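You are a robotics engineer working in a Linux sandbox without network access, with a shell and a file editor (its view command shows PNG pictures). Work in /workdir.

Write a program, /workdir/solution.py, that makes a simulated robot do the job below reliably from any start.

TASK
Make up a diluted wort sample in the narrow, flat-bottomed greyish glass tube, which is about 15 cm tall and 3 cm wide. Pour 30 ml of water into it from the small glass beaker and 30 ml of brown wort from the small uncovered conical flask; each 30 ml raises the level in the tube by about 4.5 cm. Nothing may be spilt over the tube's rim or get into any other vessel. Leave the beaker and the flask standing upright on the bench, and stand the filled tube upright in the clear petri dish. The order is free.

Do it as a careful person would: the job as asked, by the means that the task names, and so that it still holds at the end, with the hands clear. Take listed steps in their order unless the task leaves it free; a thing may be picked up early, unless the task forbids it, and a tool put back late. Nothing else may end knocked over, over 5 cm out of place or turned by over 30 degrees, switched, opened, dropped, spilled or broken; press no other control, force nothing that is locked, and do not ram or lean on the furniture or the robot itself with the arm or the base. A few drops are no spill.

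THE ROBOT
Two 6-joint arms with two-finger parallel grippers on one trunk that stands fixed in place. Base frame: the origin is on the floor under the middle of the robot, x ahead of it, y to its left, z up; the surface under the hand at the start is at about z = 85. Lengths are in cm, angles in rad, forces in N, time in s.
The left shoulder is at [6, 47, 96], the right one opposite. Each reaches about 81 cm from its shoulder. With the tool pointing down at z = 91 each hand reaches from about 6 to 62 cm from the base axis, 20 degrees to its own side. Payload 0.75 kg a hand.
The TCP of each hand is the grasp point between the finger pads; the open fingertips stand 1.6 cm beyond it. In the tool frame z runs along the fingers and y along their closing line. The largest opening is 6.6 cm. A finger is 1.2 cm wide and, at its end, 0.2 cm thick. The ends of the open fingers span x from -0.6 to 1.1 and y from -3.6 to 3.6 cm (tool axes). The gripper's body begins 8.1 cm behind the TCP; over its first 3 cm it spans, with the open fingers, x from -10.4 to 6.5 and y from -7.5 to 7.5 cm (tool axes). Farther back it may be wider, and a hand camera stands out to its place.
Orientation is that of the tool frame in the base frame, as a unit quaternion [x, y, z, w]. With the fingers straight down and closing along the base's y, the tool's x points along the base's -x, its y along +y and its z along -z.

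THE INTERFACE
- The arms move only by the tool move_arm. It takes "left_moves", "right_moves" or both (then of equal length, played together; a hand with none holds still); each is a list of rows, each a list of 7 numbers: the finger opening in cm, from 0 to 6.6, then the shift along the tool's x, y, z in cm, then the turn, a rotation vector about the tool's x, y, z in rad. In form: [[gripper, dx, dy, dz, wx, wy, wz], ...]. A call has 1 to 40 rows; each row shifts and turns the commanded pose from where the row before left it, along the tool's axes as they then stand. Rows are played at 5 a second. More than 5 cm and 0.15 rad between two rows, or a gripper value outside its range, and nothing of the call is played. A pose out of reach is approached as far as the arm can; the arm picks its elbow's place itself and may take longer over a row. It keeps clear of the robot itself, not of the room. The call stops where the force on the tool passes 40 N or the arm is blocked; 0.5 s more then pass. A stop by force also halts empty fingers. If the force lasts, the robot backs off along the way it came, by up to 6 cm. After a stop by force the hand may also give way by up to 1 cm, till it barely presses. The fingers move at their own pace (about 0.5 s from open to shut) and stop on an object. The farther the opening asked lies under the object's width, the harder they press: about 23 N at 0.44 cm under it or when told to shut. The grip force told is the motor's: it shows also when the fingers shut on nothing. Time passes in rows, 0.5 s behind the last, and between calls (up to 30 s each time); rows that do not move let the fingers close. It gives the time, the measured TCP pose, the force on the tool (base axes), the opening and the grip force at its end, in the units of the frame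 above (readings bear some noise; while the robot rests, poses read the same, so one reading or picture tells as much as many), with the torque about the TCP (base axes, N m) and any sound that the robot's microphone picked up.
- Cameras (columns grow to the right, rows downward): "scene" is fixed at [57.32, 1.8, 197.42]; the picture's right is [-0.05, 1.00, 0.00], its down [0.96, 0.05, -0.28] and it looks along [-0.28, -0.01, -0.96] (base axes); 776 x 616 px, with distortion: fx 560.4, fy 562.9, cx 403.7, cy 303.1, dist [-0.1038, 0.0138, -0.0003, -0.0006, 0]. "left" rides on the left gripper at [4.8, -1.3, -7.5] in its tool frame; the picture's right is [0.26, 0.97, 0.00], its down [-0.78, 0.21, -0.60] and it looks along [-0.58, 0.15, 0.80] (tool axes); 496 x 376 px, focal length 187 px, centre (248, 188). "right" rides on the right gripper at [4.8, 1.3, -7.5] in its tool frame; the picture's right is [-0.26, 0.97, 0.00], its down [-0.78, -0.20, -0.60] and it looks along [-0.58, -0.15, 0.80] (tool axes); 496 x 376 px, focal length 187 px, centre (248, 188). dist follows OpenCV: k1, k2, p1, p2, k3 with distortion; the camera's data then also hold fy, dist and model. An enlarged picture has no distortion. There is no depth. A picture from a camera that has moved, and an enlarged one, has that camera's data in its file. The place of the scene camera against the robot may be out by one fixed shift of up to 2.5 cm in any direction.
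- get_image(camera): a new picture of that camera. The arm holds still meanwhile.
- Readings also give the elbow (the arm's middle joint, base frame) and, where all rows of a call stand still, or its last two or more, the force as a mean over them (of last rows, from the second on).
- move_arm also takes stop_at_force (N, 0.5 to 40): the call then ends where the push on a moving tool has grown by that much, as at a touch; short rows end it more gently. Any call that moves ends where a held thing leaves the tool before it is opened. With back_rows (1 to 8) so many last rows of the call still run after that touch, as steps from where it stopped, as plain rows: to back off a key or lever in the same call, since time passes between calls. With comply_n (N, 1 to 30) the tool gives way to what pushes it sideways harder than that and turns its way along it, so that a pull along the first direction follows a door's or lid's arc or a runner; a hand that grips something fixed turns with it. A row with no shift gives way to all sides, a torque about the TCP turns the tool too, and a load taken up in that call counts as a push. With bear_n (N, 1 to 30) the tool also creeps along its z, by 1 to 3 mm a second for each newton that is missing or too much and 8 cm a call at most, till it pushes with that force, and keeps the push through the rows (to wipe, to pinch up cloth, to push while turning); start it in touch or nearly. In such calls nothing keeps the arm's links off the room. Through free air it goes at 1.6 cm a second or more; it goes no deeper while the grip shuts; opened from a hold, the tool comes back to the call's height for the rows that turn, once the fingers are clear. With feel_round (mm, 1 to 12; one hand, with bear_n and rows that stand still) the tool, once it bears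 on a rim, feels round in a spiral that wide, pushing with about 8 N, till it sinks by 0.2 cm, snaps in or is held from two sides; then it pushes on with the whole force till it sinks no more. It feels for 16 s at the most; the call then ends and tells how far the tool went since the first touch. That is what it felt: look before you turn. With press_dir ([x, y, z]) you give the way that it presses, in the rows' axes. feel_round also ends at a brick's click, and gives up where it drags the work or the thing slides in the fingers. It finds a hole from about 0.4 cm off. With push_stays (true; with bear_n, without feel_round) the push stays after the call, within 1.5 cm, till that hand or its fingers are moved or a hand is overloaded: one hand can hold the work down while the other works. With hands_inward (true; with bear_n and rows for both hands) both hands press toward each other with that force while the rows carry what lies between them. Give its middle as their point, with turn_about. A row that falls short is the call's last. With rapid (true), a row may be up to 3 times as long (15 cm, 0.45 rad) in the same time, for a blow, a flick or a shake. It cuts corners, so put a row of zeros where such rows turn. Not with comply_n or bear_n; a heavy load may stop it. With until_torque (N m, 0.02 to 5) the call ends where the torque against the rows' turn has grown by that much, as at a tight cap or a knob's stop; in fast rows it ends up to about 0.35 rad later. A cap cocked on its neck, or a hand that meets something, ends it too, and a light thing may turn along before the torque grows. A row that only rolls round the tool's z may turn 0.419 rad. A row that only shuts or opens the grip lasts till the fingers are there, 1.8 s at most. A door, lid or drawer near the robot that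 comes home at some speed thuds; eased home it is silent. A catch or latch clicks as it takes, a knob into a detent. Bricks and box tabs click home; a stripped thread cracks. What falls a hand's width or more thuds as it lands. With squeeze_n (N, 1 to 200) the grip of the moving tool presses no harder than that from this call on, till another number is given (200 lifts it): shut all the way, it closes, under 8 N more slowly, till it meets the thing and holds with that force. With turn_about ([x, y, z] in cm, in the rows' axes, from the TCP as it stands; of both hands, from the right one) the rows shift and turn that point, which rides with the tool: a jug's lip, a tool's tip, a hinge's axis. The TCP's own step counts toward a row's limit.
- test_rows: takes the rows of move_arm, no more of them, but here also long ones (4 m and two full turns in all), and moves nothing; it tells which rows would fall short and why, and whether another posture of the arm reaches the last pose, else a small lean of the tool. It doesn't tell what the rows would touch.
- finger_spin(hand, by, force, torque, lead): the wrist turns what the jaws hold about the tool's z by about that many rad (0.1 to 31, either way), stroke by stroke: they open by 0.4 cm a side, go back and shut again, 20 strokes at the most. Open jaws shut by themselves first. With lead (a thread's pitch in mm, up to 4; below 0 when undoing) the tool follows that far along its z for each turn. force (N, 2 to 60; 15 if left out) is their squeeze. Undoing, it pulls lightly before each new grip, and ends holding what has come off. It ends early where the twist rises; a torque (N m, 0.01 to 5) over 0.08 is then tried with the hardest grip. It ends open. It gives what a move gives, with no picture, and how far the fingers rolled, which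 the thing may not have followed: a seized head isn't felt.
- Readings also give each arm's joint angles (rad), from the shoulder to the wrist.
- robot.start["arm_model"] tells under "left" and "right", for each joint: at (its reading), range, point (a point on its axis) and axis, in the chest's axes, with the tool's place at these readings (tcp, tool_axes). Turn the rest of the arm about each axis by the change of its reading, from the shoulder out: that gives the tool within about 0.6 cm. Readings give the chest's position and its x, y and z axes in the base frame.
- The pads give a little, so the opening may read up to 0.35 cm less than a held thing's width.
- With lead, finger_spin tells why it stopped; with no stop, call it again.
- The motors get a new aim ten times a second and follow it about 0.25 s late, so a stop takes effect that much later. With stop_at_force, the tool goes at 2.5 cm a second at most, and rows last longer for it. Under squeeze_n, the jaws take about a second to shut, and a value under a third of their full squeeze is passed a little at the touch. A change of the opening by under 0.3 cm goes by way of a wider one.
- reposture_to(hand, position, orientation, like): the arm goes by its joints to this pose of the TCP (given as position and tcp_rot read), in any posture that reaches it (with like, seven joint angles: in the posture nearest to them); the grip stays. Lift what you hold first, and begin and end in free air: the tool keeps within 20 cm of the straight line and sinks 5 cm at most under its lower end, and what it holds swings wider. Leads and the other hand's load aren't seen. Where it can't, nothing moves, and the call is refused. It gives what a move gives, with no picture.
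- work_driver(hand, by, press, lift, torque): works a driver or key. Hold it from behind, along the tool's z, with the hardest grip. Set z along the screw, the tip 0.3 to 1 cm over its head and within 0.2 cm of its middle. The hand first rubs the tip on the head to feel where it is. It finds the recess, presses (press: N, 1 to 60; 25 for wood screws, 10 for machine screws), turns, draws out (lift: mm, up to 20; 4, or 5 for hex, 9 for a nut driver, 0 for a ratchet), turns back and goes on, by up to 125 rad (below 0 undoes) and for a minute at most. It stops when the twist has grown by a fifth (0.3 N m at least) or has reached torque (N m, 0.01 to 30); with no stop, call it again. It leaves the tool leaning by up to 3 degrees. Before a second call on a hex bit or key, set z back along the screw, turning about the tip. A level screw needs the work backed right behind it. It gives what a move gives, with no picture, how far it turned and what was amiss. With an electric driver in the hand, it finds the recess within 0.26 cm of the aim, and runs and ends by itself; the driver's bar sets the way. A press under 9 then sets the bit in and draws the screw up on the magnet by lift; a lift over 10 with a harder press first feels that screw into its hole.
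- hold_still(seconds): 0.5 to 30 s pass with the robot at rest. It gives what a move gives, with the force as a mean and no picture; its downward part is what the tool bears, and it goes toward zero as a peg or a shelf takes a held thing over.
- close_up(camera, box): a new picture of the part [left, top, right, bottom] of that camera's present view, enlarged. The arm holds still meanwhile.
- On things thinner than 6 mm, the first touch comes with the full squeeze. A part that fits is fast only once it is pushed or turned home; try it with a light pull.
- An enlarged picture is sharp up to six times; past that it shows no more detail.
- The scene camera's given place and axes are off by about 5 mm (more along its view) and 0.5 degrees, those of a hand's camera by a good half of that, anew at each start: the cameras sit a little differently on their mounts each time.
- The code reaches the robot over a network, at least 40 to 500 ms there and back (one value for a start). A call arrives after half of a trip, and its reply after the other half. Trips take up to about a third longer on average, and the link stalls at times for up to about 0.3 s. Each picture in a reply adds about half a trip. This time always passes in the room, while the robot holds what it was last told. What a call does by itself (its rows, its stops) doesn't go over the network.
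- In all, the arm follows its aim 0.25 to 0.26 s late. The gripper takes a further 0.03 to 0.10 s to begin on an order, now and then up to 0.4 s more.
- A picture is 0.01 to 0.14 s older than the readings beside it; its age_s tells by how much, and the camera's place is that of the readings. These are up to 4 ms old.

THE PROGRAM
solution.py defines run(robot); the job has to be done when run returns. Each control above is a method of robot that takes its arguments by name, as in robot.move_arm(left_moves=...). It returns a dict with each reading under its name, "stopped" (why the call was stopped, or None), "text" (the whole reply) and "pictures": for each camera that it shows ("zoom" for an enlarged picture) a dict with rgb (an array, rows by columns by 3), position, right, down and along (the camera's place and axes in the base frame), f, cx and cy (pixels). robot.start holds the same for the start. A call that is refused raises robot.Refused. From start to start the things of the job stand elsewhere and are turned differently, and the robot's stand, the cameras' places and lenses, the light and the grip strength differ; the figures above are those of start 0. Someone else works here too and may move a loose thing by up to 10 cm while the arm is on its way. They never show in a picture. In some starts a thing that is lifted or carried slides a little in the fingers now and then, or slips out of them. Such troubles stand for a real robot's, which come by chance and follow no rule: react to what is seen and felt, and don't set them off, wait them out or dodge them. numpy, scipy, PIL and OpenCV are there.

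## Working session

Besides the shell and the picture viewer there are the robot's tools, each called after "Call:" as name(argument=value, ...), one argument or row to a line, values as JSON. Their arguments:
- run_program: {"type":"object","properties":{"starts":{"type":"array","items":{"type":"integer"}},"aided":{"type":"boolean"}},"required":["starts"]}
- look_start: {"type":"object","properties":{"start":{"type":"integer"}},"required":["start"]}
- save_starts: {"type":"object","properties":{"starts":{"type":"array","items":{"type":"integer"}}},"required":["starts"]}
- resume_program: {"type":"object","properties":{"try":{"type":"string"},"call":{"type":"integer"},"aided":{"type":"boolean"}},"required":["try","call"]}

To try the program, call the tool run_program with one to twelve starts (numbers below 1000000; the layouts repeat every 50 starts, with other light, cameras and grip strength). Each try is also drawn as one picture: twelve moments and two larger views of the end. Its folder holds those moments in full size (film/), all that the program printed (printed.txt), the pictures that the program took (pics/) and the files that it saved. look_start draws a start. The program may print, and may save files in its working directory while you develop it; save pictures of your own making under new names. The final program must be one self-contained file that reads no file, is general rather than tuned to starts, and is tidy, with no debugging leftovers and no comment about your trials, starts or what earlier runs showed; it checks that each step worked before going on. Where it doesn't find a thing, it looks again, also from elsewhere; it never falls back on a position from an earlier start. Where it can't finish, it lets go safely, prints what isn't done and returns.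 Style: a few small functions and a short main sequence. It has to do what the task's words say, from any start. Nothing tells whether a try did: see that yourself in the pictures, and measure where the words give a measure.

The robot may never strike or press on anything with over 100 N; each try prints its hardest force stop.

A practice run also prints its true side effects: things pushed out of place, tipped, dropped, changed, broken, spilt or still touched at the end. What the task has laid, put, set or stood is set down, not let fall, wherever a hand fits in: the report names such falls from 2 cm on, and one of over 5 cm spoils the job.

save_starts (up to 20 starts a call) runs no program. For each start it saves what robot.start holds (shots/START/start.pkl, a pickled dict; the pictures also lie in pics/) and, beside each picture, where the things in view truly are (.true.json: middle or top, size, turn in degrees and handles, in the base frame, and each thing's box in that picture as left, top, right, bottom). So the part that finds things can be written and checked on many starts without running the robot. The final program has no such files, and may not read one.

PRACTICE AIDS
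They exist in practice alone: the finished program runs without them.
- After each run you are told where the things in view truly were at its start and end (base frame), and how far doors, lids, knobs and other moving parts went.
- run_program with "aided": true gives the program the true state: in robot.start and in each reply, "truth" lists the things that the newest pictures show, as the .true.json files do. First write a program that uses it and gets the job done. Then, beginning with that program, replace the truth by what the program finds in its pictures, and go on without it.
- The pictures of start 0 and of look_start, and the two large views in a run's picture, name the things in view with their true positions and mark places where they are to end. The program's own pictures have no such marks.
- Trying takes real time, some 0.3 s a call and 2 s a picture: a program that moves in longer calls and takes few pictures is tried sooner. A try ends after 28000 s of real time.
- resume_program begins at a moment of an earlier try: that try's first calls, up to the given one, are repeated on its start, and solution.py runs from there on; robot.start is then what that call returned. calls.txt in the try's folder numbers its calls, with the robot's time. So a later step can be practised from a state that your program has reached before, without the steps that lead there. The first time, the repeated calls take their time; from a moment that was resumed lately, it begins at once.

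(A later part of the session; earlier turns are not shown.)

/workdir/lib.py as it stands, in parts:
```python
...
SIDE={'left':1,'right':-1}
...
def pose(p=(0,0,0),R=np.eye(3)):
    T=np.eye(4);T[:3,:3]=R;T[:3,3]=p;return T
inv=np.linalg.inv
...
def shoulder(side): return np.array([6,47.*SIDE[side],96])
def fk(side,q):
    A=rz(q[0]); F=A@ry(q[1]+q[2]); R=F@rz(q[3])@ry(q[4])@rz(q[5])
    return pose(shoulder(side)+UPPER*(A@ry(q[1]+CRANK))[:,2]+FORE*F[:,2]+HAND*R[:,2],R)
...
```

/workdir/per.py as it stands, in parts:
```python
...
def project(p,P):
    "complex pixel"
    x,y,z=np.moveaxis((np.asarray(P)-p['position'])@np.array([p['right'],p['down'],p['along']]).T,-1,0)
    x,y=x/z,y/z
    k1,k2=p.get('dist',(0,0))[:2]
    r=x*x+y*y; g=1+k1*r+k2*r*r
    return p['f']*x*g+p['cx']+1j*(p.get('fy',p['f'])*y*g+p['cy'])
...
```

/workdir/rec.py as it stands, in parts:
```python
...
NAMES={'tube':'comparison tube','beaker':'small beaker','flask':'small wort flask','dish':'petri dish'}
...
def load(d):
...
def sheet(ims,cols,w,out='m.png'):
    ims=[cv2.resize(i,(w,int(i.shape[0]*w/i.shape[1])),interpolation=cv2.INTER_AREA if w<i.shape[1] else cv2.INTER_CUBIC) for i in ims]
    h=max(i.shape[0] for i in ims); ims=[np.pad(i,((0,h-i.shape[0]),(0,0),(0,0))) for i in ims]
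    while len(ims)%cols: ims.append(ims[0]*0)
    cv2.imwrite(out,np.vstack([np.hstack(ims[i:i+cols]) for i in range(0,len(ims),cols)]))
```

Call:
run_program(
  starts=[2,14,21,13],
  aided=true,
)

```text
start 2: the program ran to its end; ended at 138 s after 69 calls; force stops 0; side effects: colour tube tipped; colour tube is still touched; picture: runs/012_start2/film.png
truly, at the start (base frame, cm): small beaker middle [37.9, 3.0, 89.8], turned 160.0 degrees; comparison tube middle [40.7, 20.2, 92.5], turned -129.0 degrees; culture bench top [55.0, -30.0, 85.0], turned -180.0 degrees; small wort flask middle [48.6, 40.3, 92.1], turned -89.0 degrees; petri dish middle [53.9, 3.2, 85.7], turned -132.0 degrees; paper cover middle [47.2, 53.0, 101.0], turned -177.0 degrees; paper cover middle [35.5, 69.6, 101.3], turned -177.0 degrees; paper cover middle [39.3, 42.3, 89.3], turned 180.0 degrees; paper cover middle [47.1, 64.5, 100.9], turned -155.0 degrees; thin glass rod middle [56.9, -55.8, 109.2], turned 180.0 degrees; large wort flask middle [47.2, 53.0, 93.8], turned -177.0 degrees; indicator flask middle [56.4, -56.0, 104.5], turned 180.0 degrees; hot plate dial middle [44.4, -63.5, 93.1], turned to 0.0 degrees (shut 0.0, open 270.0); large wort flask middle [35.5, 69.6, 93.8], turned -177.0 degrees; large water flask middle [47.1, 64.5, 93.8], turned -155.0 degrees; bath lid middle [64.8, 39.5, 104.4], turned -126.0 degrees
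truly, at the end (base frame, cm): small beaker middle [37.9, 3.0, 89.8], turned 160.0 degrees; comparison tube middle [34.5, 14.4, 117.8], turned -106.0 degrees; culture bench top [55.0, -30.0, 85.0], turned -180.0 degrees; small wort flask middle [48.6, 40.3, 92.1], turned -89.0 degrees; petri dish middle [53.9, 3.2, 85.7], turned -132.0 degrees; bath power button middle [55.4, 16.7, 95.2], slid to -0.0 (shut 0.0, open 0.2); bath temperature dial middle [54.7, 22.4, 94.9], turned to 0.0 degrees (shut 0.0, open 300.0); bath lid middle [64.8, 21.9, 104.4], turned -132.0 degrees; bath ring middle [64.8, 21.9, 103.2], turned -180.0 degrees; paper cover middle [39.3, 42.3, 89.3], turned 180.0 degrees
truly, parts that move: hot plate dial turns from 0 (shut) to 270 (open) degrees: 0 at the start, 0 to 0 on the way, 0 at the end; bath power button slides from 0 (shut) to 2 (open) mm: -0 at the start, -0 to -0 on the way, -0 at the end; bath temperature dial turns from 0 (shut) to 300 (open) degrees: 0 at the start, 0 to 0 on the way, 0 at the end; second bench drawer slides from 0 (shut) to 360 (open) mm: 30 at the start, 30 to 30 on the way, 30 at the end
it found no way there; nothing moved
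it found no way there; nothing moved

start 14: the program ran to its end; ended at 144 s after 69 calls; force stops 0; side effects: colour tube tipped; colour tube is still touched; picture: runs/012_start14/film.png
truly, at the start (base frame, cm): small beaker middle [54.9, 0.6, 89.8], turned 63.0 degrees; comparison tube middle [34.8, 17.5, 92.5], turned -138.0 degrees; culture bench top [55.0, -30.0, 85.0], turned -180.0 degrees; small wort flask middle [37.7, 32.6, 92.1], turned -26.0 degrees; petri dish middle [59.6, -17.3, 85.7], turned 21.0 degrees; paper cover middle [47.2, 53.0, 101.0], turned -177.0 degrees; paper cover middle [35.5, 69.6, 101.3], turned -177.0 degrees; paper cover middle [39.3, 42.3, 89.3], turned 180.0 degrees; paper cover middle [47.1, 64.5, 100.9], turned -155.0 degrees; thin glass rod middle [56.9, -55.8, 109.2], turned 180.0 degrees; large wort flask middle [47.2, 53.0, 93.8], turned -177.0 degrees; indicator flask middle [56.4, -56.0, 104.5], turned 180.0 degrees; hot plate dial middle [44.4, -63.5, 93.1], turned to 0.0 degrees (shut 0.0, open 270.0); large wort flask middle [35.5, 69.6, 93.8], turned -177.0 degrees; large water flask middle [47.1, 64.5, 93.8], turned -155.0 degrees; bath lid middle [64.8, 39.5, 104.4], turned -126.0 degrees
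truly, at the end (base frame, cm): small beaker middle [54.9, 0.6, 89.8], turned 63.0 degrees; comparison tube middle [35.3, 15.7, 117.5], turned -106.0 degrees; culture bench top [55.0, -30.0, 85.0], turned -180.0 degrees; small wort flask middle [37.7, 32.6, 92.1], turned -26.0 degrees; petri dish middle [59.6, -17.3, 85.7], turned 21.0 degrees; bath power button middle [55.4, 16.7, 95.2], slid to -0.0 (shut 0.0, open 0.2); bath temperature dial middle [54.7, 22.4, 94.9], turned to 0.0 degrees (shut 0.0, open 300.0); bath lid middle [64.8, 21.9, 104.4], turned -132.0 degrees; bath ring middle [64.8, 21.9, 103.2], turned -180.0 degrees; paper cover middle [39.3, 42.3, 89.3], turned 180.0 degrees
truly, parts that move: hot plate dial turns from 0 (shut) to 270 (open) degrees: 0 at the start, 0 to 0 on the way, 0 at the end; bath power button slides from 0 (shut) to 2 (open) mm: -0 at the start, -0 to -0 on the way, -0 at the end; bath temperature dial turns from 0 (shut) to 300 (open) degrees: 0 at the start, 0 to 0 on the way, 0 at the end; second bench drawer slides from 0 (shut) to 360 (open) mm: 30 at the start, 30 to 30 on the way, 30 at the end
it found no way there; nothing moved

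start 21: the program ran to its end; ended at 135 s after 69 calls; force stops 0; side effects: colour tube tipped; colour tube was dropped, not set down; picture: runs/012_start21/film.png
truly, at the start (base frame, cm): small beaker middle [37.3, -3.0, 89.8], turned -73.0 degrees; comparison tube middle [33.8, 8.9, 92.5], turned 142.0 degrees; culture bench top [55.0, -30.0, 85.0], turned 180.0 degrees; small wort flask middle [42.5, 23.0, 92.1], turned -55.0 degrees; petri dish middle [58.0, -16.5, 85.7], turned -124.0 degrees; paper cover middle [47.2, 53.0, 101.0], turned -177.0 degrees; paper cover middle [35.5, 69.6, 101.3], turned -177.0 degrees; paper cover middle [39.3, 42.3, 89.3], turned 180.0 degrees; paper cover middle [47.1, 64.5, 100.9], turned -156.0 degrees; large wort flask middle [47.2, 53.0, 93.8], turned -177.0 degrees; large wort flask middle [35.5, 69.6, 93.8], turned -177.0 degrees; large water flask middle [47.1, 64.5, 93.8], turned -156.0 degrees; bath lid middle [64.8, 39.5, 104.4], turned -126.0 degrees; bath ring middle [64.8, 39.5, 103.2], turned 180.0 degrees; paper cover middle [47.4, 77.5, 100.9], turned -157.0 degrees; bath lid middle [64.8, 57.1, 104.4], turned -160.0 degrees
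truly, at the end (base frame, cm): small beaker middle [37.3, -3.0, 89.8], turned -73.0 degrees; comparison tube middle [34.6, 11.4, 86.5], turned 104.0 degrees; culture bench top [55.0, -30.0, 85.0], turned 180.0 degrees; small wort flask middle [42.5, 23.0, 92.1], turned -55.0 degrees; petri dish middle [58.0, -16.5, 85.7], turned -124.0 degrees; bath power button middle [55.4, 16.7, 95.2], slid to -0.0 (shut 0.0, open 0.2); bath temperature dial middle [54.7, 22.4, 94.9], turned to 0.0 degrees (shut 0.0, open 300.0); bath lid middle [64.8, 21.9, 104.4], turned -132.0 degrees; bath ring middle [64.8, 21.9, 103.2], turned 180.0 degrees; paper cover middle [39.3, 42.3, 89.3], turned 180.0 degrees; bath lid middle [64.8, 39.5, 104.4], turned -126.0 degrees; bath ring middle [64.8, 39.5, 103.2], turned 180.0 degrees
truly, parts that move: bath power button slides from 0 (shut) to 2 (open) mm: -0 at the start, -0 to -0 on the way, -0 at the end; bath temperature dial turns from 0 (shut) to 300 (open) degrees: 0 at the start, 0 to 0 on the way, 0 at the end; third bench drawer slides from 0 (shut) to 360 (open) mm: 0 at the start, 0 to 0 on the way, 0 at the end; second bench drawer slides from 0 (shut) to 360 (open) mm: 30 at the start, 30 to 30 on the way, 30 at the end
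it found no way there; nothing moved
it found no way there; nothing moved
   #68 reposture_to TEXT ['heard: thud', 'stopped (left hand): the held thing left the tool; the commanded pose is now the measured one'] stopped (left hand): the held thing left the tool; the commanded pose is now the measured one

start 13: the program crashed; ended at 51 s after 30 calls; force stops 0; side effects: none; picture: runs/012_start13/film.png
truly, at the start (base frame, cm): small beaker middle [34.7, -7.6, 89.8], turned 28.0 degrees; comparison tube middle [46.6, 3.5, 92.5], turned -48.0 degrees; culture bench top [55.0, -35.0, 85.0], turned -180.0 degrees; small wort flask middle [45.0, 19.4, 92.1], turned 125.0 degrees; petri dish middle [64.7, -22.1, 85.7], turned -112.0 degrees; paper cover middle [47.2, 48.0, 101.0], turned -177.0 degrees; paper cover middle [35.5, 64.6, 101.3], turned -177.0 degrees; paper cover middle [47.1, 59.5, 100.9], turned -155.0 degrees; paper cover middle [39.3, 37.3, 89.3], turned 180.0 degrees; large wort flask middle [47.2, 48.0, 93.8], turned -177.0 degrees; large wort flask middle [35.5, 64.6, 93.8], turned -177.0 degrees; large water flask middle [47.1, 59.5, 93.8], turned -155.0 degrees; paper cover middle [47.4, 72.5, 100.9], turned -157.0 degrees; bath lid middle [64.8, 52.1, 104.4], turned -160.0 degrees; bath ring middle [64.8, 52.1, 103.2], turned -180.0 degrees; bath lid middle [64.8, 34.5, 104.4], turned -126.0 degrees
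truly, at the end (base frame, cm): small beaker middle [34.7, -7.6, 89.8], turned 28.0 degrees; comparison tube middle [46.6, 3.5, 92.5], turned -48.0 degrees; culture bench top [55.0, -35.0, 85.0], turned -180.0 degrees; small wort flask middle [45.0, 19.4, 92.1], turned 125.0 degrees; petri dish middle [64.7, -22.1, 85.7], turned -112.0 degrees; paper cover middle [39.3, 37.3, 89.3], turned 180.0 degrees; paper cover middle [47.2, 48.0, 101.0], turned -177.0 degrees
truly, parts that move: bath temperature dial turns from 0 (shut) to 300 (open) degrees: 0 at the start, 0 to 0 on the way, 0 at the end; second bench drawer slides from 0 (shut) to 360 (open) mm: 30 at the start, 30 to 30 on the way, 30 at the end
Traceback (most recent call last):
  File "solution.py", line 30, in run
    r.tag=''; c=r.truth['tube']['centre']; G=pose((c[0],c[1],108),aim(np.arctan2(c[1]-47,c[0]-6),1.3)); to('left',G)
                                                                                                        ~~^^^^^^^^^^
  File "solution.py", line 9, in to
    if q[4]<0: q[3:]=wrap(q[3:]*[1,-1,1]+[np.pi,0,np.pi])
       ~^^^
TypeError: 'NoneType' object is not subscriptable
```

```bash
cd /workdir; cat > t6.py <<'E'
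from rec import *
from lib import *
from scipy.optimize import least_squares
import sys
def getq(e,s='left'):
    k=-SIDE[s]; return np.delete(e['read'][s+'_joint angles'],2)*[k,1,1,k,1,k]
def getT(e,s='left'): return pose(e['read'][s+'_position'],Rot.from_quat(e['read'][s+'_tcp_rot']).as_matrix())
if __name__=='__main__':
  for d in ('2','14','21'):
    R=[e for e in load('runs/012_start'+d) if e['tag']=='held' and e['read']['left_grip_width']>1]
    Q=np.array([getq(e) for e in R]); T=[getT(e) for e in R]; C=np.array([e['truth']['tube']['centre'] for e in R])
    print(d,'fk vs read',np.abs([fk('left',q)[:3,3]-t[:3,3] for q,t in zip(Q,T)]).max(0), 'w',[e['read']['left_grip_width'] for e in R][::3])
    H=np.array([(inv(t)@np.r_[c,1])[:3] for t,c in zip(T,C)]); print(' in hand sd',H.std(0))
    def res(x): return np.array([(inv(fk('left',q+x[:6]))@np.r_[c,1])[:3]-x[6:9] for q,c in zip(Q,C)])
    s=least_squares(lambda x:np.r_[res(x).ravel(),x[5]*3],np.zeros(9),loss='soft_l1',f_scale=.2); r=res(s.x)
    print(' offsets deg',np.degrees(s.x[:6]),s.x[6:],'sd',r.std(0)); print(np.round(r.T,1))
E
python t6.py
```

```text
2 fk vs read [0.06 0.09 0.08] w [3.1, 3.11, 3.11, 3.1, 3.1, 3.1, 3.1, 3.1, 3.1, 3.1, 3.08, 3.05]
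 in hand sd [0.83 0.61 0.56]
 offsets deg [-1.73  0.34 -0.09  3.28 -1.27  0.44] [ 1.99 -0.11  4.75] sd [0.18 0.09 0.11]
[[-0.4 -0.3 -0.2 -0.3 -0.  -0.2 -0.1 -0.3 -0.1 -0.1  0.1 -0.1 -0.1  0.  -0.  -0.2  0.   0.1 -0.  -0.1  0.1 -0.   0.1  0.1  0.1  0.   0.2  0.3  0.2  0.3  0.3  0.1  0.2
   0.2]
 [-0.1 -0.1 -0.  -0.   0.1 -0.1 -0.  -0.2 -0.  -0.1  0.   0.   0.   0.  -0.1 -0.  -0.  -0.  -0.   0.1 -0.  -0.1  0.1  0.  -0.  -0.  -0.   0.2  0.1  0.2  0.1  0.2  0.
  -0.1]
 [-0.2 -0.2  0.2  0.  -0.1 -0.1 -0.  -0.1  0.2 -0.1  0.1 -0.  -0.   0.   0.1  0.1 -0.1  0.1 -0.1  0.2  0.1 -0.2  0.2  0.1  0.2  0.  -0.   0.  -0.  -0.  -0.1  0.1 -0.1
  -0.1]]
14 fk vs read [0.06 0.06 0.13] w [3.1, 3.1, 3.1, 3.1, 3.1, 3.1, 3.1, 3.1, 3.1, 3.1, 3.1, 3.1]
 in hand sd [0.3  0.21 0.13]
 offsets deg [-0.35  0.76 -0.9   0.63  1.16  0.33] [1.41 0.   4.8 ] sd [0.18 0.07 0.06]
[[-0.2 -0.3 -0.2 -0.3 -0.2 -0.2 -0.2 -0.2 -0.2 -0.1  0.  -0.2 -0.2 -0.   0.  -0.1  0.1  0.  -0.  -0.1  0.   0.1  0.   0.1  0.1  0.1  0.1  0.1  0.2  0.2  0.4  0.3  0.2
   0.3  0.3]
 [-0.1 -0.  -0.1 -0.  -0.  -0.1 -0.  -0.1 -0.1 -0.1  0.   0.  -0.1 -0.  -0.   0.  -0.   0.  -0.1 -0.1  0.1  0.  -0.1  0.   0.  -0.1  0.   0.2  0.2  0.   0.   0.1  0.2
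   0.  -0. ]
 [-0.1 -0.   0.  -0.1 -0.  -0.1 -0.  -0.1  0.  -0.1 -0.  -0.  -0.   0.   0.   0.1 -0.  -0.1 -0.1  0.   0.   0.1  0.   0.1  0.1  0.1  0.1 -0.1 -0.1 -0.   0.1  0.1  0.
  -0.1  0. ]]
21 fk vs read [0.05 0.04 0.1 ] w [2.89, 2.89, 2.89, 2.89, 2.89, 2.89, 2.89, 2.89, 2.89, 2.89, 2.85]
 in hand sd [1.47 0.81 0.32]
 offsets deg [-0.39  0.98 -1.38  2.28  3.04  5.33] [4.36 0.08 6.95] sd [1.2  0.11 0.27]
[[-3.1 -2.8 -1.9 -1.4 -1.5 -1.4 -1.4 -1.  -1.2 -0.8 -0.6 -0.2 -0.  -0.1 -0.  -0.1  0.  -0.1  0.2  0.2  0.6  1.2  1.2  1.2  1.2  1.   1.2  1.3  1.1  1.2  0.8  0.9]
 [-0.1 -0.  -0.1  0.1  0.   0.   0.   0.  -0.   0.2  0.  -0.1 -0.1  0.2  0.1  0.  -0.1 -0.1 -0.1 -0.1  0.1 -0.1  0.1  0.1  0.2 -0.1  0.   0.  -0.2  0.1 -0.1  0.1]
 [-0.1 -0.  -0.5 -0.3 -0.3 -0.2 -0.2  0.   0.   0.2  0.1  0.2  0.3  0.3  0.3  0.2  0.2  0.2  0.5  0.1  0.   0.  -0.4 -0.2 -0.2 -0.2 -0.2 -0.4 -0.3 -0.   0.5  0.4]]
```

```bash
cd /workdir; cat > t7.py <<'E'
from t6 import *
import per
from scipy.optimize import minimize
def tips(pattern):
    out=[]
    for d in sorted(glob.glob(pattern)):
        for e in load(d):
            if e['tag'].startswith('tip') and e['pics']:
                p=pic(e); v=p['rgb'].max(2).astype(np.float32); p['dark']=np.clip((0.62-v/np.percentile(v,85))*4,0,1).astype(np.float32)
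                s=e['tag'][4:]; out.append((d,p,getT(e,s),getq(e,s),s))
    return out
def find(p,T,W):
    x0,x1,y,a0,a1,b=W
    V=np.array([[x,s*yy,z] for xs,yy,z in (((x0,x1),y,1.6),((x0-5*a0,x1+5*a1),y+5*b,-3.4)) for x in xs for s in(1,-1)])
    u=per.project(p,np.r_[[[0,0,0.8]],V]@T[:3,:3].T+T[:3,3]); k=int(1.6*p['f']/np.linalg.norm(T[:3,3]-p['position']))
    w=(u[1:]-u[0]+k*(1+1j))*16
    m=cv2.fillConvexPoly(np.zeros((2*k+1,2*k+1),np.uint8),cv2.convexHull(np.c_[w.real,w.imag].astype(np.int32)),255,cv2.LINE_AA,4).astype(np.float32)/255
    s,_,at,_=cv2.minMaxLoc(cv2.matchTemplate(p['dark'],m,cv2.TM_SQDIFF))
    c=complex(*at)+k*(1+1j)
    return s/m.sum(),c,u[1:]-u[0]+c
if __name__=='__main__':
    D=tips('runs/01[12]_*'); W=np.array([-.6,.6,.15,.1,.25,.36])
    good=[x for x in D if find(x[1],x[2],W)[0]<.3]; print(len(good),len(D))
    r=minimize(lambda v:np.mean([find(x[1],x[2],np.r_[-v[0],v])[0] for x in good[::2]]),W[1:],method='Nelder-Mead',options=dict(maxfev=200,initial_simplex=np.r_[[W[1:]],W[1:]+np.eye(5)*.08])); W=np.r_[-r.x[0],r.x]; print(W,r.fun)
    ims=[]
    for d,p,T,q,s in D[24:]:
        sc,c,u=find(p,T,W); im=p['rgb'][...,::-1].copy(); cv2.polylines(im,[cv2.convexHull(np.c_[u.real,u.imag].astype(np.int32))],True,(0,255,0),1)
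        im=cv2.getRectSubPix(im,(300,300),(c.real,c.imag)); cv2.putText(im,'%.2f'%sc,(5,30),0,1,(0,255,255),2); ims.append(im)
    sheet(ims,12,160)
E
python t7.py
```

```text
70 72
[-0.47  0.47  0.05  0.38  0.2   0.43] 0.03229581192135811
```

View /workdir/m.png

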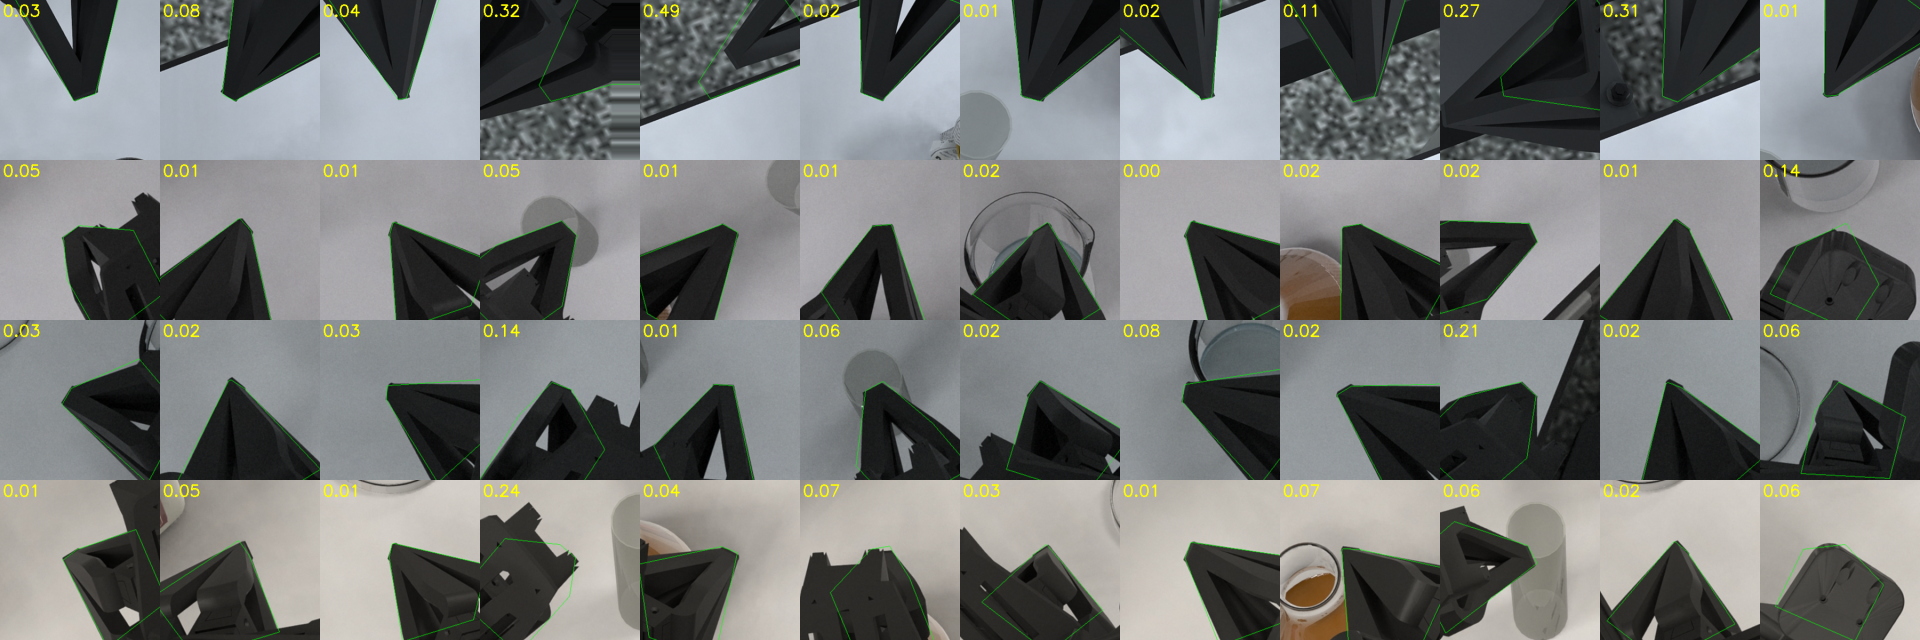

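```bash
cd /workdir; cat > t8.py <<'E'
from t7 import *
W=[-0.47,0.47,0.05,0.38,0.2,0.43]
TRUE={'2':[-1.73,0.34,-0.09,3.28,-1.27],'14':[-0.35,0.76,-0.9,0.63,1.16],'21':[-0.39,0.98,-1.38,2.28,3.04]}
for s in ('2','14','21','13'):
    O=[]
    for d,p,T,q,_ in tips('runs/012_start'+s):
        sc,c,u=find(p,T,W)
        if sc<.055 or (s=='2' and sc<.15): O.append((p,q,c))
    def res(x):
        r=[]
        for p,q,c in O:
            P=(fk('left',q+np.r_[x[:5],0])@[x[11],0,.8,1])[:3]
            P=p['position']+rot(x[8:11],1)@(P-x[5:8]-p['position'])
            e=(per.project(p,P)-c)/p['f']*np.linalg.norm(P-p['position']); r+=[e.real,e.imag]
        return np.array(r)
    sig=np.r_[np.radians([1.2,1,1,3,3]),1.3,1.3,1.3,np.radians([.3]*3),.3]
    f=least_squares(lambda x:np.r_[res(x)/.1,x/sig],np.zeros(12)); sd=np.sqrt(np.diag(inv(f.jac.T@f.jac)))
    print(s,len(O),np.degrees(f.x[:5]),'+-',np.degrees(sd[:5]),'true',TRUE.get(s),'cam',f.x[5:8],'x',f.x[11].round(2),'res',res(f.x).std().round(3))
E
python t8.py
```

```text
2 11 [-1.48  0.62 -0.21  3.15 -1.14] +- [0.35 0.45 0.58 0.33 0.4 ] true [-1.73, 0.34, -0.09, 3.28, -1.27] cam [ 1.46  0.36 -0.13] x 0.36 res 0.071
14 11 [-0.2   0.43 -0.18  0.43  0.72] +- [0.34 0.46 0.61 0.34 0.35] true [-0.35, 0.76, -0.9, 0.63, 1.16] cam [ 0.68 -1.18 -0.17] x 0.36 res 0.03
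21 8 [-0.6  -0.01 -0.26  2.02  2.97] +- [0.38 0.51 0.76 0.26 0.44] true [-0.39, 0.98, -1.38, 2.28, 3.04] cam [-1.05 -0.94 -0.94] x 0.33 res 0.042
13 6 [0.35 0.21 0.11 0.6  2.23] +- [0.37 0.57 0.68 0.65 0.36] true None cam [-2.51 -0.16 -1.62] x 0.3 res 0.042
```

```bash
cd /workdir; python - <<'E'
from rec import *
for d in sorted(glob.glob('runs/011_*')):
    e=load(d)[6]['read']; print(d[14:],e['left_gripper_force'],e['right_gripper_force'],end=' | ')
E
grep -h -i -A1 "flask\|left p" runs/007_start0/printed.txt | cut -c1-170 | tail -24
```

```text
10 18.0 16.3 | 13 25.3 25.7 | 14 25.7 23.3 | 16 15.3 15.1 | 19 25.7 25.9 | 2 24.9 22.7 | 21 21.0 21.5 | 26 25.6 24.6 | 3 17.4 19.0 | 32 22.7 22.5 | 35 20.0 21.6 | 5 23.6 22.6 | [46.1] shut left p [40.72 22.49 97.  ] lag [ 0.17 -0.09  1.65] [-1.37 -1.63  0.38] q [-0.61 -0.1   2.43  0.   -0.29 -0.01] w 3.47 22.7 F [-5.6, 4.3, 3.9]
   true {'name': 'small wort flask', 'centre': [41.0, 22.5, 92.2], 'yaw': 57.0, 'tilt': 3, 'foot_top_z': [84.9, 99.6]}
   true {'name': 'small wort flask', 'centre': [41.0, 22.6, 105.3], 'yaw': 57.0, 'tilt': 4, 'foot_top_z': [97.8, 112.7]}
[53.7] obs right p [ 41.18 -21.06 106.37] lag [ 0.09 -0.14  0.36] [-0.34 -0.35 -0.18] q [ 0.45  0.04  1.6   0.44  1.21 -1.04] w 6.59 0.1 F [-0.7, -1.3, 5.8]
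   true {'name': 'small wort flask', 'centre': [50.1, -5.5, 105.5], 'yaw': 37.0, 'tilt': 4, 'foot_top_z': [98.1, 113.0]}
   true {'name': 'small wort flask', 'centre': [52.2, -4.6, 102.7], 'yaw': 39.0, 'tilt': 52, 'foot_top_z': [94.7, 110.7]}
[63.9] 55 left p [ 46.73  -7.44 102.73] lag [0.37 0.02 2.32] [-1.67 -1.31  0.44] q [-1.06  0.6   1.3   1.67  0.45 -0.8 ] w 3.46 22.8 F [2.4, -1.6, 2.8]
   true {'name': 'small wort flask', 'centre': [50.2, -5.6, 100.0], 'yaw': 39.0, 'tilt': 58, 'foot_top_z': [92.4, 107.7]}
[65.9] 60 left p [ 46.6   -7.46 102.91] lag [0.37 0.01 2.18] [-1.57 -0.91  0.47] q [-1.06  0.6   1.31  1.72  0.48 -0.78] w 3.46 22.8 F [-0.1, 3.2, 3.0]
   true {'name': 'small wort flask', 'centre': [50.2, -5.5, 100.5], 'yaw': 39.0, 'tilt': 62, 'foot_top_z': [93.3, 107.8]}
[67.7] 64 left p [ 46.5   -7.52 103.33] lag [ 0.31 -0.04  2.26] [-1.7  -1.24  0.59] q [-1.07  0.6   1.31  1.8   0.52 -0.79] w 3.46 23.2 F [2.8, -2.3, 3.7]
   true {'name': 'small wort flask', 'centre': [50.2, -5.5, 101.3], 'yaw': 41.0, 'tilt': 67, 'foot_top_z': [94.4, 108.3]}
```

```bash
cd /workdir; cat > main.py <<'E'
"""Make up a diluted wort sample in the glass tube and stand it in the petri dish.

The arms are first calibrated against the scene camera. The tube is then stood where
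both arms reach it. One hand pours while the other hand's camera watches lip and level.
The wort goes in first, so that its colour shows the level of both pours.

Lengths are in cm and angles in rad; poses are 4 x 4 matrices and pixels complex numbers.
A *stance* is [x, y, z, heading, tilt] of a vessel's lip; a *route* is a list of stances.
"""
from dataclasses import dataclass
from functools import cached_property

import cv2
import numpy as np
from numpy import pi, radians
from numpy.linalg import inv, norm
from scipy.optimize import least_squares
from scipy.spatial.transform import Rotation

BENCH = 85.0
CLUTTER_TOP = BENCH + 21        # unknown things on the bench are taken to be this high
LIFT = 17.0                     # a carried vessel passes over the other glassware
PORTION = 4.5                   # 30 ml raise the level in the tube by this much

UPPER_ARM, FOREARM, WRIST = 30.59, 30.0, 19.97
JOINT_RANGE = np.array([[-2.0, -1.2, 0.2, -2.95, 0.15, -2.95], [2.0, 1.4, 2.8, 2.95, 2.2, 2.95]])
FINGER = np.array([[x, y, z] for xs, thick, z in (((-0.12, 0.82), 0.05, 1.6), ((-2.0, 1.8), 2.2, -3.4))
                   for x in xs for y in (3.25, 3.3 + thick)])
HAND = np.array([[x, s * y, z, r] for x, y, z, r in (                     # balls: x, y, z, radius
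    (0.3, 3.5, 1.0, 0.7), (0.2, 3.9, -2, 1.3), (0.4, 4.0, -5, 2.0), (0.4, 5.0, -9, 3.1))
    for s in (1, -1)] + [[0.4, 0, -9, 3.1], [4.3, 0, -9, 2.8], [-8, 0, -9, 3.6],
                         [0, 0, -14, 4], [0, 0, -20, 4]])
UP = np.array([0.0, 0.0, 1.0])
rng = np.random.default_rng(0)


class Mishap(Exception):
    """A step did not work; it is undone and tried again."""


@dataclass(eq=False)
class Glass:
    """A round glass thing: its shape, how it is held and poured, and where it was last seen."""
    name: str
    profile: tuple              # (radius, height) from foot to rim
    rings: tuple                # the circles that show from above
    grip_at: tuple = (0, 0)     # (radius, height) of the grasp point
    grip_width: float = 0
    pitch: tuple = (0, 0)       # range of the fingers' slope
    lip: float = 0              # radius of the point that it pours over
    onset: float = 0            # tilt at which it is expected to begin to pour
    fall: float = 0             # height of the lip over the tube's mouth while pouring
    step: float = 0             # further tilt from one look at the level to the next
    foot: np.ndarray = None
    spout: float = None

    @property
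    def radius(self):
        return max(r for r, _ in self.profile)

    @property
    def height(self):
        return self.profile[-1][1]


# ---------------------------------------------------------------- geometry

def vec(*parts):
    return np.stack(np.broadcast_arrays(*parts), -1).astype(float)


def unit(v):
    return v / (norm(v, axis=-1, keepdims=True) + 1e-9)


def wrap(angle):
    return (angle + pi) % (2 * pi) - pi


def polar(radius, angle, height=0):
    return vec(radius * np.cos(angle), radius * np.sin(angle), height)


def circle(radius, height, n=16):
    return polar(radius, np.arange(n) * 2 * pi / n, height)


def pose(position=(0, 0, 0), a=0, b=0, c=0, axes="ZYZ"):
    """Pose from a position and three Euler angles; arrays give arrays of poses."""
    angles = vec(a, b, c)
    shape = angles.shape[:-1]
    T = np.tile(np.eye(4), np.broadcast_shapes(np.shape(position)[:-1], shape) + (1, 1))
    T[..., :3, :3] = Rotation.from_euler(axes, angles.reshape(-1, 3)).as_matrix().reshape(shape + (3, 3))
    T[..., :3, 3] = position
    return T


def nudge(x, pivot):
    """A small shift x[:3] and turn x[3:] about a pivot."""
    return pose(x[..., :3] + pivot, x[..., 3], x[..., 4], x[..., 5], "XYZ") @ pose(-pivot)


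def lip_pose(stance):
    return pose(stance[..., :3], stance[..., 3], stance[..., 4])


def placed(T, points):
    return points[..., :3] @ np.swapaxes(T[..., :3, :3], -1, -2) + T[..., None, :3, 3]


def blend(a, b, n):
    """n steps from a to b that start and end gently."""
    t = np.arange(1, n + 1)[:, None] / n
    return a + (b - a) * t * t * (3 - 2 * t)


def maximise(score, low, high, n=1500, rounds=7):
    """Random search that narrows in on its best samples. Gives the best one and its score."""
    low, high = np.asarray(low, float), np.asarray(high, float)
    x = rng.uniform(low, high, (n, len(low)))
    for i in range(rounds):
        scores = score(x)
        best = x[np.argsort(-scores)[:15]]
        spread = (high - low) * 0.1 * 0.65 ** i
        x = np.r_[best, np.clip(rng.normal(np.repeat(best, 15, 0), spread), low, high)]
    return best[0], scores.max()


def sight_gap(eye, targets, centres, radii):
    """By how much the lines of sight from eye to the targets miss a set of balls."""
    ray = (targets - eye)[..., :, None, :]
    to = (centres - eye)[..., None, :, :]
    t = np.clip((to * ray).sum(-1) / (ray * ray).sum(-1), 0, 1)
    return (norm(to - t[..., None] * ray, axis=-1) - radii).min((-1, -2))


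# ---------------------------------------------------------------- pictures

def lookup(image, pixels):
    rows, columns = image.shape[:2]
    return image[np.clip(pixels.imag, 0, rows - 1).astype(int), np.clip(pixels.real, 0, columns - 1).astype(int)]


def fill_hull(image, pixels):
    corners = (16 * vec(pixels.real, pixels.imag)).astype(np.int32)
    return cv2.fillConvexPoly(image, cv2.convexHull(corners), 1, shift=4)


class Picture:
    def __init__(self, data, correction):
        self.rgb, self.data = data["rgb"], data
        camera = pose(data["position"])
        camera[:3, :3] = np.c_[data["right"], data["down"], data["along"]]
        camera = correction @ camera
        self.eye, self.axes = camera[:3, 3], camera[:3, :3]
        self._edges = {}

    def pixels(self, points):
        x, y, z = np.moveaxis((points - self.eye) @ self.axes, -1, 0)
        x, y, d = x / np.maximum(z, 0.1), y / np.maximum(z, 0.1), self.data
        k1, k2 = d.get("dist", (0, 0))[:2]
        r2 = x * x + y * y
        bend = 1 + r2 * (k1 + k2 * r2)
        return d["cx"] + d["f"] * x * bend + 1j * (d["cy"] + d.get("fy", d["f"]) * y * bend)

    def scale(self, point):
        """Pixels per cm at a point."""
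        return self.data["f"] / ((point - self.eye) @ self.axes[:, 2])

    def read(self, image, points):
        return lookup(image, self.pixels(points))

    def gradient(self, blur):
        grey = cv2.GaussianBlur(np.log(self.rgb.mean(2, dtype=np.float32) + 30), (0, 0), blur)
        return (cv2.Scharr(grey, -1, 1, 0) + 1j * cv2.Scharr(grey, -1, 0, 1)) / 32

    def edges(self, blur):
        """Doubled edge directions, of length near 1 on any edge that stands out of the grain."""
        if blur not in self._edges:
            g = self.gradient(0.8)
            e = -g * g / (abs(g) ** 2 + (3 * np.percentile(abs(g), 30) + 0.002) ** 2)
            e = cv2.GaussianBlur(e.real, (0, 0), blur) + 1j * cv2.GaussianBlur(e.imag, (0, 0), blur)
            self._edges[blur] = np.pad(e[1:-1, 1:-1], 1)
        return self._edges[blur]

    @cached_property
    def bench(self):
        """Mask of the bare bench: the largest bright region without edges."""
        grey = cv2.cvtColor(self.rgb, cv2.COLOR_RGB2GRAY)
        plain = (abs(self.gradient(1.2)) < 0.016) & (grey > 0.8 * cv2.threshold(grey, 0, 1, cv2.THRESH_OTSU)[0])
        plain = cv2.morphologyEx(plain.astype(np.uint8), cv2.MORPH_OPEN, np.ones((7, 7)))
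        labels = cv2.connectedComponents(plain, connectivity=4)[1]
        return (labels == np.bincount(labels.ravel(), plain.ravel()).argmax()).astype(np.uint8)

    @cached_property
    def tint(self):
        """Log colour relative to the bench's."""
        colour = np.log(cv2.GaussianBlur(self.rgb.astype(np.float32), (0, 0), 1) + 10)
        return colour - np.median(colour[self.bench > 0], 0)

    @cached_property
    def black(self):
        """1 where the picture is as dark as the robot."""
        value = self.rgb.max(2)
        return np.clip(2.5 - 4 * (value / max(np.percentile(value, 90), 1)), 0, 1).astype(np.float32)


def contours(rings, walls, foot, axis, eye, n):
    """Circles and side outlines of a round thing as seen from eye, for many feet and axes."""
    foot, axis = foot[..., None, :], axis[..., None, :]
    rise = ((eye - foot) * axis).sum(-1, keepdims=True)
    out = eye - foot - rise * axis
    u, v = unit(out), np.cross(axis, unit(out))
    t = np.linspace(0, 1, n + 1)[:, None]
    curves = [(r, h, 2 * pi * t) for r, h in rings]
    for (r0, h0), (r1, h1) in zip(walls, walls[1:]):
        if h1 - h0 > 2:
            r = r0 + (r1 - r0) * (rise - h0) / (h1 - h0)
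            graze = np.arccos(np.clip(r / norm(out, axis=-1, keepdims=True), -1, 1))
            curves += [(r0 + (r1 - r0) * t[::3], h0 + (h1 - h0) * t[::3], a) for a in (graze, -graze)]
    return [foot + h * axis + r * (np.cos(a) * u + np.sin(a) * v) for r, h, a in curves]


def agreement(picture, curves, blur, hidden=None):
    """How well curves in space follow the picture's edges: about 0 by chance, 1 at best."""
    total = seen = whole = 0
    for curve in curves:
        pixels = picture.pixels(curve)
        along, pixels = pixels[..., 2:] - pixels[..., :-2], pixels[..., 1:-1]
        length = abs(along) + 1e-6
        shown = 1 if hidden is None else 1 - lookup(hidden, pixels)
        total += (shown * (lookup(picture.edges(blur), pixels) * np.conj(along ** 2)).real / length).sum(-1)
        seen += (shown * length).sum(-1)
        whole += length.sum(-1)
    return total / np.maximum(seen, 0.5 * whole)


def standing_match(picture, glass, feet, blur, n=60, hidden=None):
    walls = glass.profile if glass.name == "tube" else ()
    return agreement(picture, contours(glass.rings, walls, feet, UP, picture.eye, n), blur, hidden)


def likely_feet(picture, glass, others):
    """The three places on the bench where a wide picture looks most like the thing."""
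    feet = vec(*np.mgrid[22:82:0.3, -60:80:0.3], BENCH).reshape(-1, 3)
    near_bench = cv2.dilate(picture.bench, np.ones((71, 71)))
    feet = feet[picture.read(np.pad(near_bench[1:-1, 1:-1], 1), feet) > 0]
    for other in others:
        feet = feet[norm(feet - other.foot, axis=1) > other.radius + glass.radius - 1]

    def share(mask, radius, height):
        return picture.read(mask, feet[:, None] + circle(radius, height, 12)).mean(1)

    red, green, blue = np.moveaxis(picture.tint, -1, 0)
    warm = red - blue
    if glass.name == "flask":
        colour = share((warm > 0.3) & (green - blue > 0.12), 2.8, 3) - share(warm > 0.3, 5.2, 2)
    elif glass.name == "beaker":
        colour = share((warm < -0.04) & (warm > -0.3) & (green > -0.7), 1.8, 2.5)
    elif glass.name == "tube":
        colour = share((warm > -0.1) & (green < -0.1) & (green > -0.9), 1.0, 7)
    else:
        colour = share((abs(warm) < 0.1) & (green > -0.35), 3.2, 0)
    free = np.minimum(share(picture.bench, glass.radius + 2.5, glass.height / 2), 0.6)
    scores = standing_match(picture, glass, feet, 1.0, 24) + 0.5 * (colour + free)
    for _ in range(3):
        if scores.max(initial=0) > 0.7:
            foot = feet[scores.argmax()]
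            scores[norm(feet - foot, axis=1) < 3] = 0
            yield foot


def fit_standing(picture, glass, near):
    """The foot of the thing if it stands upright near that place, else None."""
    hand = cv2.morphologyEx(picture.black.round(), cv2.MORPH_OPEN, np.ones((21, 21)))
    hand = cv2.dilate(hand, np.ones((9, 9)))
    foot, score = maximise(lambda feet: standing_match(picture, glass, feet, 2.0, hidden=hand),
                           near - (1.5, 1.5, 0), near + (1.5, 1.5, 0))
    log("fit", glass.name, foot, round(score, 2))
    return foot if score > 0.33 else None


def beaker_rim(spout, angles):
    """Points of the beaker's rim, at angles from its spout."""
    return polar(3.8 + 0.48 * np.exp(-(angles / 0.21) ** 2), spout + angles, 9.5)


def find_spout(picture, foot):
    headings = radians(np.arange(360.0))[:, None]
    rims = foot + beaker_rim(headings, np.linspace(-0.25, 0.25, 21))
    return headings[agreement(picture, [rims], 2.0).argmax(), 0]


def find_fingertips(picture, tool, tips):
    """Pixels of two points inside the open fingers, by matching their outlines; None if unclear."""
    scale, pixels, costs = picture.scale(tool[:3, 3]), picture.pixels(placed(tool, tips)), []
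    half, reach = int(1.4 * scale), np.arange(-int(5.5 * scale), int(5.5 * scale))
    shifts = reach + 1j * reach[:, None]
    for side, pixel in zip((1, -1), pixels):
        corner = pixel - half * (1 + 1j)
        shape = fill_hull(np.zeros((2 * half, 2 * half), np.float32),
                          picture.pixels(placed(tool, FINGER * (1, side, 1))) - corner)
        cost = cv2.matchTemplate(picture.black, shape, cv2.TM_SQDIFF) / shape.sum()
        costs.append(lookup(np.pad(cost, 1, constant_values=9), corner + shifts))
    slack = np.ones((int(scale), int(scale)))
    best = [(cost + cv2.erode(other, slack)).argmin() for cost, other in zip(costs, costs[::-1])]
    log("tips", [round(float(cost.flat[i]), 2) for cost, i in zip(costs, best)])
    if max(cost.flat[i] for cost, i in zip(costs, best)) < 0.2:
        return pixels + shifts.flat[best]


def liquid_level(picture, foot):
    """Height of the brown liquid in the tube, read where its surface meets the far wall."""
    heights = np.arange(0, 14, 0.05)
    away = np.arctan2(*(foot - picture.eye)[1::-1]) + np.linspace(-0.8, 0.8, 15)
    colour = np.log(picture.read(picture.rgb, foot + polar(1.45, away, heights[:, None])) + 10.0)
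    warm = np.percentile(colour[..., 0] - colour[..., 1], 30, axis=1)
    warm -= np.median(warm[heights > 11])
    full = np.median(warm[heights < 1])
    return heights[np.cumsum(warm - max(0.5 * full, 0.04)).argmax()]


# ---------------------------------------------------------------- arms

class Arm:
    """One arm, moved by its true joint angles: the readings plus the calibrated offsets."""

    def __init__(self, lab, name, side):
        self.lab, self.name, self.side = lab, name, side
        self.shoulder = np.array([6.0, 47.0 * side, 96.0])
        self.offsets = np.zeros(6)
        self.lead = np.zeros(6)         # how far the command runs ahead, against friction and sag
        self.opening = 6.6
        self.command, self.goal = self.reading, self.joints(self.reading)
        self.lens = (inv(self.reading) @ np.r_[lab.robot.start["pictures"][name]["position"], 1])[:3]

    def forward(self, q):
        q = np.moveaxis(q, -1, 0)
        return (pose(self.shoulder, q[0], q[1]) @ pose(UPPER_ARM * UP, 0, q[2])
                @ pose(FOREARM * UP, *q[3:]) @ pose(WRIST * UP))

    def joints(self, tool):
        wrist = tool[..., :3, 3] - WRIST * tool[..., :3, 2] - self.shoulder
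        span = norm(wrist, axis=-1)
        elbow = np.arccos(np.clip((span ** 2 - UPPER_ARM ** 2 - FOREARM ** 2) / (2 * UPPER_ARM * FOREARM), -1, 1))
        turn = np.arctan2(wrist[..., 1], wrist[..., 0])
        lean = np.arccos(wrist[..., 2] / span) - np.arcsin(FOREARM * np.sin(elbow) / span)
        rest = np.swapaxes(pose(a=turn, b=lean + elbow)[..., :3, :3], -1, -2) @ tool[..., :3, :3]
        return vec(turn, lean, elbow, np.arctan2(rest[..., 1, 2], rest[..., 0, 2]),
                   np.arccos(np.clip(rest[..., 2, 2], -1, 1)), np.arctan2(rest[..., 2, 1], -rest[..., 2, 0]))

    def ease(self, tool):
        """1 or more for a pose well within reach, below 0 for one out of reach."""
        q = self.joints(tool)
        span = norm(tool[..., :3, 3] - WRIST * tool[..., :3, 2] - self.shoulder, axis=-1)
        room = np.minimum(q - JOINT_RANGE[0], JOINT_RANGE[1] - q).min(-1)
        return np.minimum(room / 0.25, (UPPER_ARM + FOREARM - 0.5 - span) / 2)

    def bearing(self, point):
        return np.arctan2(point[1] - self.shoulder[1], point[0] - self.shoulder[0])

    @property
    def reading(self):
        T = pose(self.lab.state[self.name + "_position"])
        T[:3, :3] = Rotation.from_quat(self.lab.state[self.name + "_tcp_rot"]).as_matrix()
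        return T

    @property
    def tool(self):
        return self.forward(self.joints(self.reading) + self.offsets)

    @property
    def width(self):
        return self.lab.state[self.name + "_grip_width"]

    def play(self, path, **options):
        """Go through a list of joint angles, one a row."""
        for first in range(0, len(path), 40):
            part = np.array(path[first:first + 40])
            poses = self.forward(part - self.offsets + self.lead)
            steps = inv(np.r_[[self.command], poses[:-1]]) @ poses
            rows = np.c_[np.full(len(part), self.opening), steps[:, :3, 3],
                         Rotation.from_matrix(steps[:, :3, :3]).as_rotvec()]
            reply = self.lab.state = self.lab.robot.move_arm(**{self.name + "_moves": rows.tolist()}, **options)
            self.command, self.goal = poses[-1], part[-1]
            if reply["stopped"] or "out of reach" in reply["text"]:
                self.command, self.goal, self.lead = self.reading, self.joints(self.tool), np.zeros(6)
                raise Mishap(reply["stopped"] or f"the {self.name} hand fell short")

    def swing(self, tool):
        """Move the empty hand through free air."""
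        self.goal, self.lead = self.goal + self.lead, np.zeros(6)
        way = self.forward(np.linspace(self.goal, self.joints(tool), 21))
        steps = inv(way[:-1]) @ way[1:]
        pace = max(norm(steps[:, :3, 3], axis=1).max() / 4, Rotation.from_matrix(steps[:, :3, :3]).magnitude().max() / 0.135)
        self.play(blend(self.goal, self.joints(tool), int(30 * pace) + 2))

    def correct(self):
        """Take the present error into the lead; gives that error at the fingertips."""
        self.lead = np.clip(self.lead + 0.8 * (self.goal - self.joints(self.tool)), -0.05, 0.05)
        return norm((self.forward(self.goal) - self.tool)[:3, 3])

    def settle(self):
        for _ in range(5):
            if self.correct() < 0.2:
                break
            self.play([self.goal])

    def set_jaws(self, *openings, **options):
        for self.opening in openings:
            self.play([self.goal] * 3, **options)

    def park(self):
        self.swing(pose((14, 25 * self.side, 118), -1.2 * self.side, pi))


# ---------------------------------------------------------------- the bench

class Lab:
    """The robot and what it knows of the bench."""

    def __init__(self, robot):
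        self.robot, self.state = robot, robot.start
        self.arms = [Arm(self, "left", 1), Arm(self, "right", -1)]
        self.scene_correction = np.eye(4)
        self.wide = {}                  # each camera's last whole picture
        self.clutter = self.room = None
        self.flask = Glass("flask", ((4.2, 0), (4.2, 1.8), (1.7, 11.0), (1.7, 13.9), (1.9, 14.2)),
                           ((4.1, 1.2), (1.82, 14.1)), grip_at=(0, 12.1), grip_width=3.3, pitch=(0.17, 0.33),
                           lip=1.85, onset=radians(82), fall=2.2, step=radians(0.5))
        self.beaker = Glass("beaker", ((3.4, 0), (3.4, 8.8), (3.8, 9.5)),
                            ((3.38, 8.8), (3.8, 9.5)), grip_at=(3.3, 7.7), grip_width=0.8, pitch=(0.75, 1.0),
                            lip=3.8, onset=radians(66), fall=1.3, step=radians(0.8))
        self.dish = Glass("dish", ((4.4, 0), (4.4, 1.4)), ((4.33, 1.4),))
        self.tube = Glass("tube", ((1.56, 0), (1.56, 15)), ((1.56, 0), (1.56, 15)),
                          grip_at=(0, 12.5), grip_width=2.9, pitch=(0.17, 1.0))
        self.things = [self.flask, self.beaker, self.dish, self.tube]

    def correction(self, camera):
        return next((arm.tool @ inv(arm.reading) for arm in self.arms if arm.name == camera), self.scene_correction)

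    def look(self, camera):
        data = self.robot.get_image(camera=camera)["pictures"][camera]
        self.wide[camera] = Picture(data, self.correction(camera))
        return self.wide[camera]

    def zoom(self, camera, point, radius):
        """A close-up of what lies within radius of a point; the camera stands as at its last look."""
        wide = self.wide[camera]
        size = np.array(wide.rgb.shape[1::-1])
        half = size * np.clip(radius * wide.scale(point) / size[1], 1 / 12, 1 / 2)
        pixel = wide.pixels(point)
        middle = np.clip((pixel.real, pixel.imag), half, size - half)
        reply = self.robot.close_up(camera=camera, box=np.r_[middle - half, middle + half].tolist())
        return Picture(reply["pictures"]["zoom"], self.correction(camera))

    def confirm(self, glass, near, camera="scene"):
        """Whether the thing stands near that place; if so, note exactly where."""
        picture = self.zoom(camera, near + UP * glass.height / 2, 10)
        foot = fit_standing(picture, glass, near)
        if foot is not None:
            glass.foot = foot
            return picture

    def search(self, things, camera):
        """Look for the things all over one camera's view; gives those that were not found."""
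        wide, missing = self.look(camera), []
        for glass in things:
            others = [other for other in self.things[:min(self.things.index(glass), 2)]
                      if other.foot is not None and other not in missing]
            pictures = (self.confirm(glass, foot, camera) for foot in likely_feet(wide, glass, others))
            picture = next(filter(None, pictures), None)
            if picture is None:
                missing.append(glass)
            elif glass is self.beaker:
                glass.spout = find_spout(picture, glass.foot)
        return missing

    def survey(self):
        """Find all four things, with the hands' cameras where the scene camera fails, and map the rest."""
        missing = self.search(self.things, "scene")
        for arm, turn in [(arm, turn) for turn in (0.8, 0.3, -0.3) for arm in self.arms]:
            if missing:
                arm.swing(pose(arm.shoulder + polar(30, -turn * arm.side, 24), -turn * arm.side, pi - 0.15))
                missing = self.search(missing, arm.name)
                arm.park()
        if missing:
            raise Mishap("not seen standing on the bench: " + ", ".join(glass.name for glass in missing))
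        self.map_clutter(self.things)

    def map_clutter(self, known):
        """Distances in the scene picture to unknown things (clutter), and to those or the bench's edge (room)."""
        wide = self.wide["scene"]
        free = wide.bench.copy()
        for glass in known:
            fill_hull(free, wide.pixels(glass.foot + np.concatenate([circle(r + 2, h) for r, h in glass.profile])))
        free = cv2.morphologyEx(free, cv2.MORPH_CLOSE, np.ones((9, 9)))
        rows, columns = np.nonzero(free)
        top = cv2.erode(fill_hull(np.zeros_like(free), columns + 1j * rows), np.ones((15, 15)))
        taken = top & (1 - free)
        inside, outside, self.room = (cv2.distanceTransform(mask, cv2.DIST_L2, 5) / wide.scale(vec(45, 10, BENCH))
                                      for mask in (taken, 1 - taken, free))
        self.clutter = outside - inside + 1

    def clearance(self, centres, radii, ignore=()):
        """The least gap between a set of balls and what stands on the bench."""
        wide, z = self.wide["scene"], centres[..., 2]
        beside = np.maximum(wide.read(self.clutter, centres), wide.read(self.clutter, centres * (1, 1, 0) + BENCH * UP))
        gap = np.maximum(beside, z - CLUTTER_TOP)
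        for glass in self.things:
            if glass not in ignore and glass.foot is not None:
                radius, height = np.transpose(glass.profile)
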